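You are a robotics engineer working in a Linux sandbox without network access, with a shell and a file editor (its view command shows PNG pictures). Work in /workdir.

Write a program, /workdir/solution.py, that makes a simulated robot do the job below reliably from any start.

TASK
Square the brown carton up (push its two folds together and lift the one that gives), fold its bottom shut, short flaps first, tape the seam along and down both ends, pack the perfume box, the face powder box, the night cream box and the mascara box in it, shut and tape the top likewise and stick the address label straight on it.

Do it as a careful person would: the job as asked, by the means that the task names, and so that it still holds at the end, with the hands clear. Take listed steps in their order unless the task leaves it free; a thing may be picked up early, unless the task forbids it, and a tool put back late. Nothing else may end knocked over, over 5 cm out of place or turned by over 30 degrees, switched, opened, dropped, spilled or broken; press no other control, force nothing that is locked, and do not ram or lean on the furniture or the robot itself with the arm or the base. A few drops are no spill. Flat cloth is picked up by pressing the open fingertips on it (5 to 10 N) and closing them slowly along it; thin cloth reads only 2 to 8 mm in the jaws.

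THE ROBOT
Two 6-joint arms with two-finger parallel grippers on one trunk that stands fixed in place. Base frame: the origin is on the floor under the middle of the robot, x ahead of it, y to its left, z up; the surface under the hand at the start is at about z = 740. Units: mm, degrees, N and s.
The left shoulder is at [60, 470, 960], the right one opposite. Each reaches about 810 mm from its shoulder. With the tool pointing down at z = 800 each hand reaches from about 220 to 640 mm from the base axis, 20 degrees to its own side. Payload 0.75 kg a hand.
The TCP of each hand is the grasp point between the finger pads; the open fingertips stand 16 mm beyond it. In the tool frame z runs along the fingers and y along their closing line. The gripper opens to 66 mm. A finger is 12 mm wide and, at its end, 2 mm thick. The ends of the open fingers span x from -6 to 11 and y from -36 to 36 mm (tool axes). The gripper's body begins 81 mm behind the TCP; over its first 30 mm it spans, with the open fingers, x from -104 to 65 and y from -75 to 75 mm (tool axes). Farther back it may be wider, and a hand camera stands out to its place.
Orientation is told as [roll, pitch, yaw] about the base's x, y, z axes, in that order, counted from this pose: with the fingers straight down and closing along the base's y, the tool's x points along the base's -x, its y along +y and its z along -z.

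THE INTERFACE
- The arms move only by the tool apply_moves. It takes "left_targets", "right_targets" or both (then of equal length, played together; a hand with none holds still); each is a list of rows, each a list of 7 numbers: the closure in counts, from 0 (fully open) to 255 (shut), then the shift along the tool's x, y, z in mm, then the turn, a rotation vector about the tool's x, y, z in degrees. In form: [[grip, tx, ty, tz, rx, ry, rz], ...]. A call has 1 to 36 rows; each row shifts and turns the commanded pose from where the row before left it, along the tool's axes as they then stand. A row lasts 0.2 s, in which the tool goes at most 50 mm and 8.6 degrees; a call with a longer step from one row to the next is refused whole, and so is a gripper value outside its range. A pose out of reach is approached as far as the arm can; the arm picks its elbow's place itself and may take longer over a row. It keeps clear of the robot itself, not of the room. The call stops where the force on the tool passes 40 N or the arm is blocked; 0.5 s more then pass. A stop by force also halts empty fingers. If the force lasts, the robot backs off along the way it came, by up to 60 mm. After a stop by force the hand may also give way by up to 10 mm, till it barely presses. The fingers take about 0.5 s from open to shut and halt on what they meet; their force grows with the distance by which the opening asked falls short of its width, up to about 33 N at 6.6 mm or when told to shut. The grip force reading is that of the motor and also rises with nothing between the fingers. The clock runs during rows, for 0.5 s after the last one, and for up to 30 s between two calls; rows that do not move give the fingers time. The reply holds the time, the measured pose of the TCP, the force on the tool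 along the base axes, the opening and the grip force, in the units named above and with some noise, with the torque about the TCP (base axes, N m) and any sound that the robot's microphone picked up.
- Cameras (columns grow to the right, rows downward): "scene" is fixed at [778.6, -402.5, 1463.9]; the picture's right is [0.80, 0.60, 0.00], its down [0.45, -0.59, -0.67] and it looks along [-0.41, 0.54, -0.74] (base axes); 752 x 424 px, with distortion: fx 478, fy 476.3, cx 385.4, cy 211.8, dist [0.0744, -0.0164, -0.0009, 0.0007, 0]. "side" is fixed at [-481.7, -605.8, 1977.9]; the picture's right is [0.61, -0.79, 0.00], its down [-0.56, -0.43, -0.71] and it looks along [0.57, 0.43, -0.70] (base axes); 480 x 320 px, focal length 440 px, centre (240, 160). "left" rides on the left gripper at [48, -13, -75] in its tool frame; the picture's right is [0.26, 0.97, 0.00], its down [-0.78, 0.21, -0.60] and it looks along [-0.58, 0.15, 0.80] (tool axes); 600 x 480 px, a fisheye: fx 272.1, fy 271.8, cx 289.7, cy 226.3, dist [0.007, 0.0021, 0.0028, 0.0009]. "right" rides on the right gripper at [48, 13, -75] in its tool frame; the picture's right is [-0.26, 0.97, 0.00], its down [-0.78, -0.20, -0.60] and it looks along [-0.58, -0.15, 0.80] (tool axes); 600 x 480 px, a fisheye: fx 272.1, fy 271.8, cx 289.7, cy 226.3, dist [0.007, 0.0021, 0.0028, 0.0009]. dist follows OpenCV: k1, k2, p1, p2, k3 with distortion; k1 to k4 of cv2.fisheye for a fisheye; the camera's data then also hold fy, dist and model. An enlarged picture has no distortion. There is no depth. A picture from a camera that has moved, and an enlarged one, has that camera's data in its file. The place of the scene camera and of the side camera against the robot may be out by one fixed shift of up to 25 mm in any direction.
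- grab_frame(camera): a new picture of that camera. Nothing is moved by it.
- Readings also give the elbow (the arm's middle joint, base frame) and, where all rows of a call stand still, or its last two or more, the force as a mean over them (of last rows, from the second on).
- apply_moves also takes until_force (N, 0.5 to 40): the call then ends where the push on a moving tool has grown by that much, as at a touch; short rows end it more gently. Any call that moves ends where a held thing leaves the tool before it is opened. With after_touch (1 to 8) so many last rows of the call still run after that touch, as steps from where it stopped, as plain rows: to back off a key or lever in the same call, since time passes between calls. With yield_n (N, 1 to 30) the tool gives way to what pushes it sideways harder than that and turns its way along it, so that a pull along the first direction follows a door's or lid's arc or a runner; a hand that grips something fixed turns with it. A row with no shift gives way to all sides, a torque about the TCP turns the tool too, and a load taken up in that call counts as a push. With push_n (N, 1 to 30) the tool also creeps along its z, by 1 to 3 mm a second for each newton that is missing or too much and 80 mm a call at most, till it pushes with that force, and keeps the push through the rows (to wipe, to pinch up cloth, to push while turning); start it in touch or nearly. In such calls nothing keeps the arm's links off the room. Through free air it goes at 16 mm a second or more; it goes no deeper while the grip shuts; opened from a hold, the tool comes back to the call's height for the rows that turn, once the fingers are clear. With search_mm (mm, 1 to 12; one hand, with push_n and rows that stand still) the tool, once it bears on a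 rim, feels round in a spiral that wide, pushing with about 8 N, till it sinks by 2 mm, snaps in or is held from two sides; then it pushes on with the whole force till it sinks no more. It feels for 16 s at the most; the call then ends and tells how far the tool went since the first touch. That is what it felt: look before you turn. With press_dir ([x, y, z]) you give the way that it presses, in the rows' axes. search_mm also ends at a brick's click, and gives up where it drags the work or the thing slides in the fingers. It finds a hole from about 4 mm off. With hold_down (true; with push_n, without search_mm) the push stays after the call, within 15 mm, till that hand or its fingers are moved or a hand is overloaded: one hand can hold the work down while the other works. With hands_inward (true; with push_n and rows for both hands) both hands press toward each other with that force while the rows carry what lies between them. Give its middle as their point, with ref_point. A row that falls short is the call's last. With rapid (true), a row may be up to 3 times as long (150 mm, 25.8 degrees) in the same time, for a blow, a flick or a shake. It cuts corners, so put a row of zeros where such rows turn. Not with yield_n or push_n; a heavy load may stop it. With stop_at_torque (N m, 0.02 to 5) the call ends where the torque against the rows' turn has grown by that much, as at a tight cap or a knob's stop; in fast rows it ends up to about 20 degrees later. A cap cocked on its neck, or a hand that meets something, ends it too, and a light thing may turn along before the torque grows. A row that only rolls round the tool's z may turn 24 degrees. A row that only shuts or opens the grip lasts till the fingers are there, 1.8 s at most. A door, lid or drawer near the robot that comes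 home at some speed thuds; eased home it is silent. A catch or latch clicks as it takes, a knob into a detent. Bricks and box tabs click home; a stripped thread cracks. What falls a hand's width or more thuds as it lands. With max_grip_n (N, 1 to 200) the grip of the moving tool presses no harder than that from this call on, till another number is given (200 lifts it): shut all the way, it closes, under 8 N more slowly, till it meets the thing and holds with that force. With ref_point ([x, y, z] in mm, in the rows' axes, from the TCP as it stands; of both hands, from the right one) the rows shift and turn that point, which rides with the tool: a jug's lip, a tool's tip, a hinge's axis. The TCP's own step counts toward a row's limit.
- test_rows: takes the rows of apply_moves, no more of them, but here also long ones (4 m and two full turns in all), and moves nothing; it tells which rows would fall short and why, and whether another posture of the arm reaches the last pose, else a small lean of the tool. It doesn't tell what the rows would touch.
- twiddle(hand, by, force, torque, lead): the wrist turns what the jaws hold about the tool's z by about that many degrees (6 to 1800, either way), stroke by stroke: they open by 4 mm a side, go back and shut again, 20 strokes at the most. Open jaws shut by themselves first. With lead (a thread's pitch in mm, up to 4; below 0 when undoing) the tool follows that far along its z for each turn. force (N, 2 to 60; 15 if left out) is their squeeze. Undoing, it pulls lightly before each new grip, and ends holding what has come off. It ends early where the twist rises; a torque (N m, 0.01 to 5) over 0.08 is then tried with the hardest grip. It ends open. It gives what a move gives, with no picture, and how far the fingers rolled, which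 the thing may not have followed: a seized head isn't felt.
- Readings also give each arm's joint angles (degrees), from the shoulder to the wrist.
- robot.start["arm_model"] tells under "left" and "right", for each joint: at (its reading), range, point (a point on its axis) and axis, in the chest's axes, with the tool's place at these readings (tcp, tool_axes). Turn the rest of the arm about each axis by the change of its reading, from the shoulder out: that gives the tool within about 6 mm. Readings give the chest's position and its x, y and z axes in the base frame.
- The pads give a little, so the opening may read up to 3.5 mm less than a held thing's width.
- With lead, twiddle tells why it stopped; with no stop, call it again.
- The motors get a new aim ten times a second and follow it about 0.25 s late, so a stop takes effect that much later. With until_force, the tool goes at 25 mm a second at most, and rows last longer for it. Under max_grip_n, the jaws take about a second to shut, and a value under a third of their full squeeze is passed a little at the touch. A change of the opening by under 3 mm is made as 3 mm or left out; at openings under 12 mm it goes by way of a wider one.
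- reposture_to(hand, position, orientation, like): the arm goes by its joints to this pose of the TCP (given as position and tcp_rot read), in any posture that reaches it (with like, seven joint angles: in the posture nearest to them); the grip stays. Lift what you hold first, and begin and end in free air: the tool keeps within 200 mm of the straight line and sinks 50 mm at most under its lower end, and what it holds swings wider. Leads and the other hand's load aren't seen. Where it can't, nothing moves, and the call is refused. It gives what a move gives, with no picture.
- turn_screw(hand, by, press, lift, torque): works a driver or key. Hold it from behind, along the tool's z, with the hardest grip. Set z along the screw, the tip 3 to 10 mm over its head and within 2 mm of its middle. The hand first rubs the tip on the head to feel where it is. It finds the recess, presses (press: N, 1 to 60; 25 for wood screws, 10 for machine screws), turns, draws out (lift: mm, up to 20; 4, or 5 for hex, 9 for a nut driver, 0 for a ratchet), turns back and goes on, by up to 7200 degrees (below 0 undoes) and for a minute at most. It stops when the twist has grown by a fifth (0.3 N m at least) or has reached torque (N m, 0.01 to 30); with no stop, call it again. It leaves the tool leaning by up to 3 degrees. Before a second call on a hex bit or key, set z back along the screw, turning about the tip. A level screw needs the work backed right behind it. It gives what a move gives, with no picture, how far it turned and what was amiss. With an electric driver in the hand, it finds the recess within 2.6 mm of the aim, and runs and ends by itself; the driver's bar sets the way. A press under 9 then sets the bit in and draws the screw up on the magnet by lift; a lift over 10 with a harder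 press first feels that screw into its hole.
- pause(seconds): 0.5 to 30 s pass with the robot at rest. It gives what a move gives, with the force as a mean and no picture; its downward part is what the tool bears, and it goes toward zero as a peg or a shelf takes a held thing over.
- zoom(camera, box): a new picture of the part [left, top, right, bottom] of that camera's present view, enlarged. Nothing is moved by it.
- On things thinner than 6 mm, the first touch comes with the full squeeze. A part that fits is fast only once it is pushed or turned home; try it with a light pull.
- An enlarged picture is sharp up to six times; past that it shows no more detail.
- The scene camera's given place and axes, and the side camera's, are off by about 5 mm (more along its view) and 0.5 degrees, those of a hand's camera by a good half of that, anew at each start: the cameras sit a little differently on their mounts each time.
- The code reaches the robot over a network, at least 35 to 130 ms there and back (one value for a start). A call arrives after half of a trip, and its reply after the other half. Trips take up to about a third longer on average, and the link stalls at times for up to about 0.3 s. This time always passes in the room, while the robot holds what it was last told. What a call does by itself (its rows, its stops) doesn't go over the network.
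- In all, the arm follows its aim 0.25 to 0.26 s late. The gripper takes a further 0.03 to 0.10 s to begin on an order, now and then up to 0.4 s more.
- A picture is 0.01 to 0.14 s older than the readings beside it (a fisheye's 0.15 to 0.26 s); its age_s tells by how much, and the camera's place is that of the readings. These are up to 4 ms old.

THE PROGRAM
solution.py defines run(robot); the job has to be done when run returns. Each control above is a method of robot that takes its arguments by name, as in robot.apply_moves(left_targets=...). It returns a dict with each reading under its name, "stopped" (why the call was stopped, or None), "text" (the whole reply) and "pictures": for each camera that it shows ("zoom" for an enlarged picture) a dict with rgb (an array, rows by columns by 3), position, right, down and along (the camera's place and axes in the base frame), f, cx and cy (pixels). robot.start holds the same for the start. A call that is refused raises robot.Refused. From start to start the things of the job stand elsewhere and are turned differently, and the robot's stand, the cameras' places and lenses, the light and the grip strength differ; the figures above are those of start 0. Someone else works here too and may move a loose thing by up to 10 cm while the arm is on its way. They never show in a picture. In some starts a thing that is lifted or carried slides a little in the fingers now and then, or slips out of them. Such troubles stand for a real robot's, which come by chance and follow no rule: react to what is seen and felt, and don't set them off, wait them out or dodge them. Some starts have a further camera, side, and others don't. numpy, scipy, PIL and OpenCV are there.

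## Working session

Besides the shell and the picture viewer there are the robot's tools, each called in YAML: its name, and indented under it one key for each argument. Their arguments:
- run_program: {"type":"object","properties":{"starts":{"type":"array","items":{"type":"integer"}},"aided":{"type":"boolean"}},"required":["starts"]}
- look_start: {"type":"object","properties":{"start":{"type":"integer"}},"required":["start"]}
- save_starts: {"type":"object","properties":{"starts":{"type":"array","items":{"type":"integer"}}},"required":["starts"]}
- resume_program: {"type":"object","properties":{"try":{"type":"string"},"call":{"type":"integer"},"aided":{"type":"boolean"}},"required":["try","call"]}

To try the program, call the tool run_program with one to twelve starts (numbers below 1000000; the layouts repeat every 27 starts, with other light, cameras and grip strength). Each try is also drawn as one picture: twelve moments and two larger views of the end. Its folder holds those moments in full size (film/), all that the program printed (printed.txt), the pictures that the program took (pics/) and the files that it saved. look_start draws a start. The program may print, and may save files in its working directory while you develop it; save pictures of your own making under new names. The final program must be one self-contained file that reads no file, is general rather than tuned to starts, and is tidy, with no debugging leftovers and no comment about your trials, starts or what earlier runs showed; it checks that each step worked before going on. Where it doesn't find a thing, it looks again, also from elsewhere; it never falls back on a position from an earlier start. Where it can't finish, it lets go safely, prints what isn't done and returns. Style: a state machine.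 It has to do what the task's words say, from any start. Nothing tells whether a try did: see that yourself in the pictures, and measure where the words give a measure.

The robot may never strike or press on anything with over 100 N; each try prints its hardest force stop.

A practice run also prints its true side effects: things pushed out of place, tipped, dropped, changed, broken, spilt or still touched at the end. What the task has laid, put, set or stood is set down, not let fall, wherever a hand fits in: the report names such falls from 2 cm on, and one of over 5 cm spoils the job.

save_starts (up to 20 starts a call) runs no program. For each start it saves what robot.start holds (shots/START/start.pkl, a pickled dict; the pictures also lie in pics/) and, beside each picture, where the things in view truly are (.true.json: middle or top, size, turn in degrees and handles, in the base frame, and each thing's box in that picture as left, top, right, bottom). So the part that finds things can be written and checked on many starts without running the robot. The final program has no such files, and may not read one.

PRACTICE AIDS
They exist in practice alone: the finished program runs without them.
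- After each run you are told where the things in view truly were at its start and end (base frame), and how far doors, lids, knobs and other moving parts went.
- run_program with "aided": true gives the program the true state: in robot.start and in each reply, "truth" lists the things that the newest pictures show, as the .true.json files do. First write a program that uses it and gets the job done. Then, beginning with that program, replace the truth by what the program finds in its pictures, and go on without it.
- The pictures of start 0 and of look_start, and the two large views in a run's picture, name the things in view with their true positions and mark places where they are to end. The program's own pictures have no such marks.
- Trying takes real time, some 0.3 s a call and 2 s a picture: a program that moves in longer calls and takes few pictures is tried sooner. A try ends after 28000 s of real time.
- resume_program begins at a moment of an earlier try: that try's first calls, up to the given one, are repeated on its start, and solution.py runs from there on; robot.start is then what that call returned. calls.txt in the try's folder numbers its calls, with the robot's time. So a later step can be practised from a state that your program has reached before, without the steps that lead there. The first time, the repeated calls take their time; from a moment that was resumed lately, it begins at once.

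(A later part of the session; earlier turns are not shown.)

```bash
cd /workdir; cat dev/p_3see.py dev/p_4scout.py; cat dev/p_1cam.py
```

```text
# ---------------------------------------------------------------- seeing

ANY = (-9, 9)
COLOURS = {    # ranges of warmth, greenness and brightness, as logarithms against the table's
    "table": ((-0.1, 0.1), (-0.05, 0.05), (-0.9, 0.35)),
    "card": ((0.55, 1.6), (-0.1, 0.2), (-1.6, 9)),
    "purple": ((-0.15, 0.33), (-9, -0.25), (-2, 9)),
    "pink": ((0.25, 0.75), (-0.55, -0.08), (-0.8, 9)),
    "blue": ((-9, -0.25), (-0.25, 0.02), (-2, 9)),
    "grey": ((0.11, 0.5), (-0.1, 0.06), ANY),
    "dark": ((-0.4, 0.6), (-0.2, 0.2), (-9, -0.6)),
    "white": ((0.13, 0.45), (-0.08, 0.05), (0.1, 9)),
    "red": ((0.75, 9), (-9, -0.22), (-2, 9)),
    "orange": ((1.02, 9), (-0.2, 0.4), (-1.6, 9))}
CORNERS = vec([(x, y, z) for x in (-0.5, 0.5) for y in (-0.5, 0.5) for z in (-0.5, 0.5)])
EDGES = np.array([(i, i | bit) for i in range(8) for bit in (1, 2, 4) if not i & bit])


def corners(blocks):
    return np.vstack([b.pose @ (CORNERS * b.size) for b in blocks])


def hits(blocks, eye, points):
    """Which of the rays from the eye through these points meet a block."""
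    met = np.zeros(len(points), bool)
    for b in blocks:
        start, way = (eye - b.pose.p) @ b.pose.R, (points - eye) @ b.pose.R + 1e-9
        t = (b.size / 2 * vec(-1, 1)[:, None, None] - start) / way
        met |= np.maximum(t.min(0).max(1), 0) < t.max(0).min(1)
    return met


class Sight(View):
    """A hand camera's picture, sorted by colour; its place follows the arm's calibration."""

    def __init__(self, picture, arm):
        super().__init__(picture)
        self.arm, self.q, self.mount = arm, arm.q, arm.reading.inv() @ self.pose
        self.rgb = cv2.GaussianBlur(self.rgb.astype(np.float32), (0, 0), 0.7)
        tone = np.log(self.rgb + 4) @ np.float32([[1, -0.5, 1 / 3], [0, 1, 1 / 3], [-1, -0.5, 1 / 3]])
        bluish = cv2.inRange(tone, (-0.5, -0.04, 4.3), (-0.13, 0.09, 5.6)) > 0
        if bluish.mean() > 0.02:
            arm.table_tone = np.median(tone[bluish], 0)
        self.tone = tone - arm.table_tone.astype(np.float32)
        self.masks = {}
        self.hidden = np.zeros(self.rgb.shape[:2], np.uint8)
        for finger in (fingers(arm.width)[side::2, :3] for side in (0, 1)):
            outline = cv2.convexHull(np.int32(self.project(finger, self.mount)))
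            cv2.polylines(cv2.fillConvexPoly(self.hidden, outline, 1), [outline], True, 1, 12)
        self.place()

    def place(self):
        mount = self.mount.turned(self.arm.skew[3:], self.mount.p).shifted(self.arm.skew[:3])
        self.pose = self.arm.fk(self.q + self.arm.offset) @ mount

    def mask(self, colour):
        """1 where the picture has this colour; "not table" is all but the table."""
        if colour.startswith("not "):
            return 1 - self.mask(colour[4:])
        if colour not in self.masks:
            self.masks[colour] = np.float32(cv2.inRange(self.tone, *zip(*COLOURS[colour])) > 0)
        return self.masks[colour]

    def shows(self, colour, points):
        return self.pick(self.mask(colour), self.project(points))

    def rim(self, blocks, pitch):
        """Points on the blocks' outline as seen from here: (corner, corner, share) and the outward directions."""
        c = corners(blocks)
        ends = (EDGES + 8 * np.arange(len(blocks))[:, None, None]).reshape(-1, 2)
        counts = (np.linalg.norm(c[ends[:, 0]] - c[ends[:, 1]], axis=1) / pitch).astype(int)
        a, b = np.repeat(ends, counts, axis=0).T
        t = np.concatenate([(np.arange(n) + 0.5) / max(n, 1) for n in counts])[:, None]
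        points = c[a] + t * (c[b] - c[a])
        side = np.cross(c[b] - c[a], points - self.pose.p)
        side /= np.linalg.norm(side, axis=1, keepdims=True) + 1e-9
        met = [hits(blocks, self.pose.p, points + d * side) for d in (-0.2, 0.2)]
        keep = met[0] != met[1]
        keep[keep] = ~hits(blocks, self.pose.p, points[keep] + (5 * np.where(met[0], 1, -1)[:, None] * side)[keep])
        return a[keep], b[keep], t[keep], (np.where(met[0], 1, -1)[:, None] * side)[keep]


class Match:
    """The edges that a picture shows near the outline of some blocks."""

    def __init__(self, sight, blocks, colour, reach, pitch=5.0, behind="table"):
        a, b, t, outward = sight.rim(blocks, pitch)
        c = corners(blocks)
        points = c[a] + t * (c[b] - c[a])
        self.sight, self.doubts = sight, 0
        self.a, self.b, self.t, self.pixels, self.normals = a[:0], b[:0], t[:0], np.zeros((0, 2)), np.zeros((0, 2))
        if not len(a):
            return
        pixels = sight.project(points)
        per_mm = sight.project(points + outward) - pixels
        along = sight.project(points + 1e-3 * (c[b] - c[a])) - pixels
        normal = along[:, ::-1] * (1, -1) / (np.linalg.norm(along, axis=1, keepdims=True) + 1e-12)
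        scale = np.sum(per_mm * normal, 1, keepdims=True)
        normal, scale = normal * np.sign(scale), np.abs(scale) + 1e-6
        steps = np.linspace(-1, 1, 41)
        line = pixels[:, None] + (np.maximum(reach * scale, 2.5) * steps)[..., None] * normal[:, None]

        def beside(image, px):
            return sight.pick(image, line + px * normal[:, None])

        inside, outside = beside(sight.mask(colour), -2.5), beside(sight.mask(behind), 3)
        step = np.linalg.norm(beside(sight.rgb, -1) - beside(sight.rgb, 1), axis=-1)
        strength = step * (inside > 0.5) * (outside > 0.5) * (1 - 0.5 * steps ** 2)
        best = strength.argmax(1)
        near = step ** 4 * (np.abs(line - line[np.arange(len(a)), best][:, None]).max(-1) < 1.6) + 1e-9
        size = sight.rgb.shape[1::-1]
        seen = np.all((line[:, [0, -1]] > 4) & (line[:, [0, -1]] < vec(size) - 4), axis=(1, 2))
        seen &= sight.pick(sight.hidden, pixels) == 0
        found = seen & (strength.max(1) > 12)
        self.doubts = np.sum(seen & ~found & (beside(sight.mask(behind), -3)[:, 20] > 0.5))
        if not colour.startswith("not "):
            self.doubts += np.sum(seen & ~found & (beside(sight.mask(colour), 3)[:, 20] > 0.5))
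        self.a, self.b, self.t = a[found], b[found], t[found]
        self.pixels = (np.sum(line * near[..., None], 1) / near.sum(1, keepdims=True))[found]
        self.normals = (normal / scale)[found]

    def misses(self, c):
        """How far, in mm, the outline of blocks with these corners lies outside the edges found."""
        return np.sum((self.sight.project(c[self.a] + self.t * (c[self.b] - c[self.a])) - self.pixels) * self.normals, 1)


def softened(misses, scale):
    """Residuals in which what lies far off counts little."""
    return np.sign(misses) * scale * np.sqrt(np.log1p((misses / scale) ** 2))


def fit(sights, shape, guess, spread, colour, reaches=(10, 6, 3), pitch=5.0, behind="table"):
    """Fit the numbers of shape(numbers), a list of blocks, to the pictures.

    Returns them, the share of the visible outline that agrees, and their standard errors."""
    x, guess, spread = vec(guess), vec(guess), vec(spread)
    for reach in reaches:
        matches = [Match(s, shape(x), colour, reach, pitch, behind) for s in sights]

        def residuals(x):
            c = corners(shape(x))
            return np.concatenate([softened(m.misses(c), reach / 3) / 3 for m in matches] + [(x - guess) / spread])

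        result = least_squares(residuals, x, x_scale=spread, diff_step=None, max_nfev=8, xtol=1e-4, ftol=1e-3)
        x = result.x
    misses = np.abs(np.concatenate([m.misses(corners(shape(x))) for m in matches]))
    share = np.sum(misses < 2.2) / (len(misses) + sum(m.doubts for m in matches) + 3)
    return x, share, np.sqrt(np.diag(np.linalg.inv(result.jac.T @ result.jac)))


def scan(score, origin, pitch, size, yaws=range(0, 180, 6), ring=10.0):
    """The best place (x, y, yaw) and its worth for a rectangle on a map that is high inside it and low round it."""
    n = int(np.hypot(*size) / 2 / pitch + ring / pitch) + 1
    grid = np.stack(np.meshgrid(*[np.arange(-n, n + 1) * pitch] * 2, indexing="ij"), -1)
    best = (-np.inf, None)
    for yaw in yaws:
        out = (np.abs(grid @ rot(yaw * EZ)[:2, :2]) - vec(size) / 2).max(-1)
        inner, band = out < 0, (out > 2) & (out < 2 + ring)
        worth = cv2.filter2D(score, -1, np.float32(inner / inner.sum() - 0.5 * band / band.sum()), borderType=cv2.BORDER_CONSTANT)
        at = np.unravel_index(worth.argmax(), worth.shape)
        if worth[at] > best[0]:
            best = worth[at], vec(*(vec(origin[:2]) + pitch * vec(at)), yaw)
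    return best[1], best[0]


def level(origin, extent, pitch, z):
    """A level grid of points."""
    x, y = np.meshgrid(*[o + np.arange(0, e, pitch) for o, e in zip(origin, extent)], indexing="ij")
    return np.stack([x, y, np.full_like(x, z)], -1)


def lying(x, z=TABLE):
    """The pose of (x, y, yaw) at this height."""
    return Pose((x[0], x[1], z), rot(x[2] * EZ))


def place_of(pose):
    """The (x, y, yaw) of a level pose."""
    return vec(*pose.p[:2], np.degrees(np.arctan2(pose.R[1, 0], pose.R[0, 0])))


def solid(sights, points, views=1):
    """1 at the points through which fewer than so many pictures show the table."""
    return np.float32(sum(s.shows("table", points) > 0.9 for s in sights) < views)


# ---------------------------------------------------------------- the carton

LENGTH, WIDTH, FLAP, CARD, SLIT = 200.0, 140.0, 70.0, 4.0, 6.0
LONG_HINGE, SHORT_HINGE = 46.0, 42.0      # from the middle of a wall to the hinges of its flaps


def carton_blocks(pose, shear=90.0, up=(0, 0, 0, 0), down=(0, 0, 0, 0)):
    """The walls and flaps of the carton; its x runs along the long walls and its z along the tube.

    The flaps' angles go round it: right (-y), far (+x), left, near."""
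    slant = vec(cosd(shear), sind(shear), 0) * WIDTH / 2
    hinges = [-EX * LENGTH / 2 - slant, EX * LENGTH / 2 - slant, EX * LENGTH / 2 + slant, -EX * LENGTH / 2 + slant]
    blocks = []
    for i, (a, b) in enumerate(zip(hinges, hinges[1:] + hinges[:1])):
        along, length, half = unit(b - a), (LENGTH, WIDTH)[i % 2], (LONG_HINGE, SHORT_HINGE)[i % 2]
        wall = pose @ Pose((a + b) / 2, np.stack([along, cross(EZ, along), EZ], 1))
        blocks.append(Block(wall @ Pose((0, -1.7, 0)), (length, CARD, 2 * half)))
        for end, angle in ((1, up[i]), (-1, down[i])):
            flap = wall @ Pose((0, 0, end * half), rot(-end * angle * EX))
            blocks.append(Block(flap @ Pose((0, -1.7, end * FLAP / 2)), (length - SLIT, CARD, FLAP)))
    return blocks


def lying_middle(pose, shear):
    """The middle of the carton that lies on a long wall, bottom flaps toward -x, upper long wall toward -y."""
    return pose @ Pose((0, WIDTH / 2 * (1 - cosd(shear)), 3.7 + WIDTH / 2 * sind(shear)), np.stack([EY, -EZ, -EX], 1))


def flat_carton(pose, shear=2.0):
    return carton_blocks(lying_middle(pose, shear), shear)


# ---------------------------------------------------------------- finding things

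BOXES = {"perfume box": ("purple", vec(80, 46, 34)), "night cream box": ("blue", vec(50, 50, 36)),
         "face powder box": ("pink", vec(54, 54, 24)), "mascara box": ("grey", vec(85, 24, 22))}
LABEL, LABEL_Z = vec(40, 60, 0.2), TABLE + 75.5      # its x points off the feeder
GUN_Z = TABLE + 29      # the gun's frame: at its handle, x toward the nose, z up as it lies
AREA = vec(200, -560), vec(640, 1280)      # the part of the table that is mapped: corner and extent
PARK = vec(0, -20, 100, 0, 80, 0)
SURVEY = [(30, 60, 150), (30, 120, 120), (45, 90, -30), (45, 120, -30), (15, 150, -90),      # tilt, azimuth, roll
          (30, 150, -150), (30, -150, 180), (45, 180, 30)]
BESIDE = [(400, 320, 20, 150), (570, 320, 20, 150), (460, 500, 20, -150), (430, 580, 10, 180, -80), (620, 580, 15, 180, -80)]
MISFIT = vec(1, 0.7, 0.8, 2, 1.2, 4, 2, 2, 2, 0.25, 0.25, 0.25)      # usual size of joint offsets and camera skew


def find_flat(sight):
    """The flat carton in a single picture: (x, y, yaw), the edges found and the share of them that agrees."""
    points = level(*AREA, 6.0, TABLE + 8)
    guess, _ = scan(sight.shows("card", points) - sight.shows("table", points), AREA[0], 6.0, (230, 340), ring=25)

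    def shape(x):
        return flat_carton(lying(x, TABLE + x[3]) @ Pose(R=rot((x[4], x[5], 0))))

    x, share, _ = fit([sight], shape, np.r_[guess, 0, 0, 0], (20, 20, 8, 15, 4, 4), "card", (20, 12, 6, 3))
    return x[:3], Match(sight, shape(x), "card", 3), share


def turn_to_slit(sights, place):
    """Of the two ways round of the flat carton, the one whose dark slits the pictures show."""
    line = vec([(x, 30, 8) for x in (-105, -90, -75, -60, 60, 75, 90, 105)])
    across = line[:, None] + np.arange(-5, 6)[:, None] * EY

    def darkness(yaw):
        shades = [s.pick(s.tone, s.project(lying((*place[:2], yaw)) @ across))[..., 2] for s in sights]
        return np.median([np.ptp(shade, axis=1) for shade in shades])

    return vec(*place[:2], wrap(max((place[2], place[2] + 180), key=darkness)))


def search_carton(sights, shape, guess):
    """The numbers for a shape of the carton, moved and turned to where the pictures show card and no table."""
    x = vec(guess)
    points = lying(x).inv() @ balls_of(shape(x))[::3, :3]

    def worth(place):
        there = lying(place) @ points
        return sum(np.mean(s.shows("card", there) - 4 * s.shows("table", there)) for s in sights)

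    for pitch in (24.0, 8.0, 3.0):
        x[:3] = max((x[:3] + vec(step) * (pitch, pitch, pitch / 3) for step in product(range(-5, 6), repeat=3)
                     if pitch > 20 or np.abs(step).max() < 3), key=worth)
    return x


def calibrate(arms, sights):
    """Find the arms' joint offsets and camera skews from pictures of the flat carton.

    Returns the carton's place and, for each picture, the share of its outline that agrees."""
    places, matches, _ = zip(*[find_flat(s) for s in sights])
    yaws = vec(places)[:, 2]
    middle = min(yaws, key=lambda yaw: np.abs(wrap(yaws - yaw, 180)).sum())
    place = vec(*np.median(places, 0)[:2], middle)
    same_way = np.abs(wrap(yaws - middle)) < 90

    def settle(p):
        for arm, misfit in zip(arms, p[3:].reshape(2, 12) * MISFIT):
            arm.offset, arm.skew = np.split(misfit, 2)
        for s in sights:
            s.place()
        return [corners(flat_carton(lying(place + p[:3] + (0, 0, turn)))) for turn in (180, 0)]

    def residuals(p, scale):
        ways = settle(p)
        return np.concatenate([softened(m.misses(ways[int(way)]), scale) / 2.5 for m, way in zip(matches, same_way)] + [p[3:]])

    p = np.zeros(27)
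    for scale in (3.0, 1.5, 1.0):
        p = least_squares(residuals, p, args=(scale,), max_nfev=15).x
        settle(p)
        place, p[:3] = turn_to_slit(sights, place + p[:3]), 0
        shape, same_way = flat_carton(lying(place)), np.ones(len(sights), bool)
        matches = [Match(s, shape, "card", 3) for s in sights]
    return place, vec([np.sum(np.abs(m.misses(corners(shape))) < 1.5) / (len(m.a) + m.doubts + 10) for m in matches])


def table_ends(sights):
    """The x of the table's near edge and the y of its left end."""
    floor = level(*AREA, 4.0, TABLE)
    bare = solid(sights, floor, 2) == 0
    near = np.percentile(bare[:, np.abs(floor[0, :, 1]) < 400].argmax(0), 25)
    left = np.percentile(bare[int(near) + 5:int(near) + 80, ::-1].argmax(1), 15)
    return AREA[0][0] + 4 * near, floor[0, -1, 1] - 4 * left


def wall_beyond(end):
    return Block(Pose((500, end + 115, 1000)), (2000, 200, 1000))


class Clutter:
    """All else on the table: what no picture could see through."""

    PITCH, LOW = 8.0, 112.0

    def __init__(self, sights, known, edge, end):
        floor = level(*AREA, self.PITCH, TABLE)
        taken = (solid(sights, floor, 2) > 0) & (floor[..., 0] > edge + 12) & (floor[..., 1] < end - 12)
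        for block in known:
            taken &= block.distance(floor * (1, 1, 0) + (0, 0, block.pose.p[2])) > 6 + 0.4 * block.size[2]
        taken, height = binary_opening(taken, np.ones((2, 2))), np.zeros(taken.shape)
        for z in np.arange(8, self.LOW + 1, 8):
            taken &= solid(sights, floor + z * EZ, 2) > 0
            height[taken] = z + 4
        for i in range(1, len(height)):      # what is taller, like the poster, leans back
            height[i, taken[i]] = np.maximum(height[i - 1] + 2.4 * self.PITCH, 80)[taken[i]]
        self.height = height
        filled = height[..., None] > np.arange(0, 400, self.PITCH)
        self.field = np.float32(distance_transform_edt(~filled) - distance_transform_edt(filled) - 0.5 + filled) * self.PITCH

    def distance(self, points):
        cells = (points - (*AREA[0], TABLE)) / self.PITCH
        beyond = np.linalg.norm(cells - np.clip(cells, 0, vec(self.field.shape) - 1), axis=-1)
        return map_coordinates(self.field, np.moveaxis(cells, -1, 0), order=1, mode="nearest") + beyond * self.PITCH


def box_block(name, place, z=TABLE):
    size = BOXES[name][1]
    return Block(lying(place, z + size[2] / 2), size)


def fit_box(name, sights, guess, z=TABLE):
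    """Fit a box that stands on the table or, higher up, on the carton."""
    ground = "table" if z == TABLE else "card"
    return fit(sights, lambda x: [box_block(name, x, z)], guess, (10, 10, 15), "not " + ground, (9, 5, 3), 4.0, ground)


def find_box(name, sights, others, area):
    """Search the pictures for a box; returns its place and the share of its outline that agrees."""
    colour, size = BOXES[name]
    points = level(*area, 3.0, TABLE + size[2] / 2)
    votes = np.mean([s.shows(colour, points) for s in sights], 0)
    body = solid(sights, points) * (1 - solid(sights, points + (size[2] / 2 + 32) * EZ))
    for block in others:
        body *= block.distance(points * (1, 1, 0) + (0, 0, block.pose.p[2])) > 4
    score, best = body * (0.3 + np.minimum(2 * votes, 1)), (None, 0.0)
    for _ in range(3):
        guess, _ = scan(np.float32(score), area[0], 3.0, size[:2])
        place, share, _ = fit_box(name, sights, guess)
        inside = box_block(name, place).distance(points) < 0
        if votes[inside].sum() > 0.1 * inside.sum() and share > best[1]:
            best = place, share
        if best[1] > 0.75:
            break
        score[box_block(name, guess).distance(points) < 5] = 0
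    return best


def fit_label(sights, guess, z=LABEL_Z, reaches=(8, 5, 3)):
    return fit(sights, lambda x: [Block(lying(x, z), LABEL)], guess, (8, 8, 10), "white", reaches, 3.0, "not white")


def feeder_block(label):
    return Block(lying(label, TABLE + 38) @ Pose((-66, 0, 0)), (110, 120, 76))


def find_label(sights, area):
    """Search the pictures for the label that hangs over the feeder's edge."""
    points = level(*area, 3.0, LABEL_Z)
    white, dark = (np.mean([s.shows(colour, points) for s in sights], 0) for colour in ("white", "dark"))
    score = np.float32((white - 0.5 * dark) * solid(sights, points) * (1 - solid(sights, points + 45 * EZ)))
    best = None, 0.0
    for _ in range(4):
        guess, _ = scan(score, area[0], 3.0, LABEL[:2])
        score[Block(lying(guess, LABEL_Z), LABEL).distance(points) < 15] = 0
        place, share, _ = fit_label(sights, guess)
        for way in (place, place + (0, 0, 180)):
            body = feeder_block(way).pose @ level((-40, -45), (81, 91), 10.0, 10)
            if solid(sights, body, 2).mean() > 0.9 and share > best[1]:
                best = way, share
    return best


def gun_reds(pose):
    """The red parts of the tape gun: its rounded handle and the hub of its roll."""
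    handle = [Block(pose @ Pose((4, 0, 0)), (128, *section)) for section in ((21.5, 23), (17, 31), (10, 34))]
    return handle + [Block(pose @ Pose((127, 27.2, 25), rot(a * EZ)), (75.6, 15, 0.5)) for a in np.arange(0, 180, 22.5)]


def gun_blocks(pose):
    return [Block(pose @ Pose((4, 0, -6)), (130, 24, 46)), Block(pose @ Pose((127, 27, 0)), (108, 108, 58)),
            Block(pose @ Pose((205, -10, 0), rot(-45 * EZ)), (100, 45, 58))]


def fit_gun(sights, guess, reaches=(10, 6, 3)):
    return fit(sights, lambda x: gun_reds(lying(x, GUN_Z)), guess, (10, 10, 6), "red", reaches, 4.0, "not red")


def find_gun(sights, area):
    """Search the pictures for the red hub, then for the handle beside it."""
    def redness(points):
        votes = vec([s.shows("red", points) for s in sights]).sum(0)
        return np.float32(votes / (votes + 0.5 + 3 * sum(s.shows("table", points) for s in sights)))

    hub, _ = scan(redness(level(*area, 4.0, GUN_Z + 25)), area[0], 4.0, (64, 64), (0,))
    places = [place_of(lying((*hub[:2], yaw)) @ Pose((-127, -27, 0))) for yaw in range(0, 360, 3)]
    handle = level((-55, -6), (115, 13), 6.0, 5)
    return fit_gun(sights, max(places, key=lambda x: redness(lying(x, GUN_Z) @ handle).mean()))[:2]


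class Scout:
    """Takes the hand cameras to where they see."""

    def __init__(self, rig, room):
        self.rig, self.room = rig, room

    def shot(self, arm):
        self.rig.note(self.rig.robot.pause(seconds=0.5))
        return Sight(self.rig.robot.grab_frame(camera=arm.name)["pictures"][arm.name], arm)

    @staticmethod
    def looking(arm, target, distance, tilt, azimuth, roll):
        """The tool pose whose camera looks at the target past the fingertips; angles count toward the arm's own side."""
        away = rot(arm.side * azimuth * EZ) @ vec(sind(tilt), 0, cosd(tilt))
        back = rot(arm.side * roll * EZ) @ ((arm.points[1] - target) * (1, 1, 0))
        return Pose(target + distance * away, tool_axes(-away, x=back) @ rot(16 * EY)) @ Pose((-48, 13 * arm.side, 75))

    def look(self, arm, target, distance, tilt, azimuth, roll=0):
        """A picture of the target from about there, as a list; it is empty if the arm cannot get there."""
        other = self.room.partner(arm)
        for lean, swing, spin in sorted(product((0, 12, -12, 24), (0, 20, -20, 45, -45), (0, 30, -30, 70, -70)),
                                        key=lambda change: np.abs(change) @ (2, 1.5, 1)):
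            for q in arm.postures(self.looking(arm, vec(target), distance, tilt + lean, azimuth + swing, roll + spin)):
                if 20 < q[4] < 120 and q[1] < 56 and np.abs(q[[3, 5]]).max() < 165 and self.room.clearance(arm, [q], 66, other) > 25:
                    self.room.travel(arm, q, 0)
                    return [self.shot(arm)]
        return []

    def look_round(self, arms, target, views, distance=300):
        """Pictures of the target by these arms, one after the other, each of which ends parked."""
        sights = []
        self.park(*arms)
        for arm in arms:
            for view in views:
                sights += self.look(arm, target, distance, *view)
            self.park(arm)
        return sights

    def park(self, *arms):
        for arm in arms:
            if np.abs(arm.q_goal - PARK).max() > 5:
                self.room.travel(arm, PARK)

    def survey(self):
        """Pictures from all round the flat carton, and of the table to both sides."""
        self.park(*self.rig.arms)
        round_carton, beside, middle = [], [], None
        for arm in self.rig.arms:
            for x, y, *view in BESIDE[:5 if arm.side > 0 else 3]:
                beside += self.look(arm, (x, y * arm.side, TABLE), 340, *view)
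            for x, y in ((440, 60), (520, 0), (400, 200)) if middle is None else ():
                found = [find_flat(s) for s in self.look(arm, (x, y * arm.side, TABLE), 340, 25, 110)]
                if found and found[0][2] > 0.6:
                    middle = vec(*found[0][0][:2], TABLE)
                    break
            if middle is None:
                raise Trouble("the flat carton is not to be seen")
            for view in SURVEY:
                round_carton += self.look(arm, middle, 285, *view)
            self.park(arm)
        return round_carton, beside


# ---------------------------------------------------------------- cameras

class View:
    """A picture with its lens and the place it was taken from."""

    def __init__(self, picture):
        self.rgb = picture["rgb"]
        u, _, vt = np.linalg.svd(vec([picture[k] for k in ("right", "down", "along")]).T)
        self.pose = Pose(picture["position"], u @ vt)
        self.f = vec(picture["f"], picture.get("fy", picture["f"]))
        self.centre = vec(picture["cx"], picture["cy"])
        self.fisheye = picture.get("model") == "fisheye"
        self.dist = vec(list(picture.get("dist", ())) + [0] * 5)[:5]

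    def bend(self, t):
        k, s = self.dist, t * t
        return 1 + s * (k[0] + s * (k[1] + s * (k[2] + s * k[3])))

    def warp(self, a, b):
        k1, k2, p1, p2, k3 = self.dist
        s = np.minimum(a * a + b * b, 2.0)
        return 1 + s * (k1 + s * (k2 + s * k3)), 2 * p1 * a * b + p2 * (s + 2 * a * a), p1 * (s + 2 * b * b) + 2 * p2 * a * b

    def project(self, points, pose=None):
        x, y, z = np.moveaxis((pose or self.pose).inv() @ points, -1, 0)
        if self.fisheye:
            r = np.hypot(x, y) + 1e-9
            t = np.arctan2(r, z)
            scale = t * self.bend(t) / r
            a, b = x * scale, y * scale
        else:
            a, b = x / np.maximum(z, 1e-3), y / np.maximum(z, 1e-3)
            gain, da, db = self.warp(a, b)
            a, b = a * gain + da, b * gain + db
        return np.stack([a, b], -1) * self.f + self.centre

    def rays(self, pixels):
        a0, b0 = np.moveaxis((vec(pixels) - self.centre) / self.f, -1, 0)
        if self.fisheye:
            t = r = np.hypot(a0, b0) + 1e-9
            for _ in range(5):
                t = r / self.bend(t)
            d = np.stack([a0 * np.sin(t) / r, b0 * np.sin(t) / r, np.cos(t)], -1)
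        else:
            a, b = a0, b0
            for _ in range(6):
                gain, da, db = self.warp(a, b)
                a, b = (a0 - da) / gain, (b0 - db) / gain
            d = np.stack([a, b, np.ones_like(a)], -1)
        return (d / np.linalg.norm(d, axis=-1, keepdims=True)) @ self.pose.R.T

    def on_level(self, pixels, z):
        d = self.rays(pixels)
        return self.pose.p + d * ((z - self.pose.p[2]) / d[..., 2:])

    def pick(self, image, pixels):
        """The image's values at these pixels."""
        p = np.asarray(pixels, np.float32)
        grid = p.reshape(-1, p.shape[-2] if p.ndim > 1 else 1, 2)
        return cv2.remap(image, grid, None, cv2.INTER_LINEAR).reshape(p.shape[:-1] + image.shape[2:])
```

```bash
cd /workdir; ls dev
```

```text
c2.py
cal1.py
cal2.py
cal3.py
calib.py
core.py
core_old.py
dbg.py
geo.py
harness.py
last.sh
layouts.py
lib0.py
m.py
mj.sh
mk.sh
mock.py
mockjob.py
off.py
offjob.py
ol.py
ov.py
p_1cam.py
p_2room.py
p_3see.py
p_4scout.py
p_5ways.py
p_5yplan.py
p_6job.py
pack1.py
pr.sh
rp.sh
std.txt
stubs.py
study1.py
t.py
zs.sh
```

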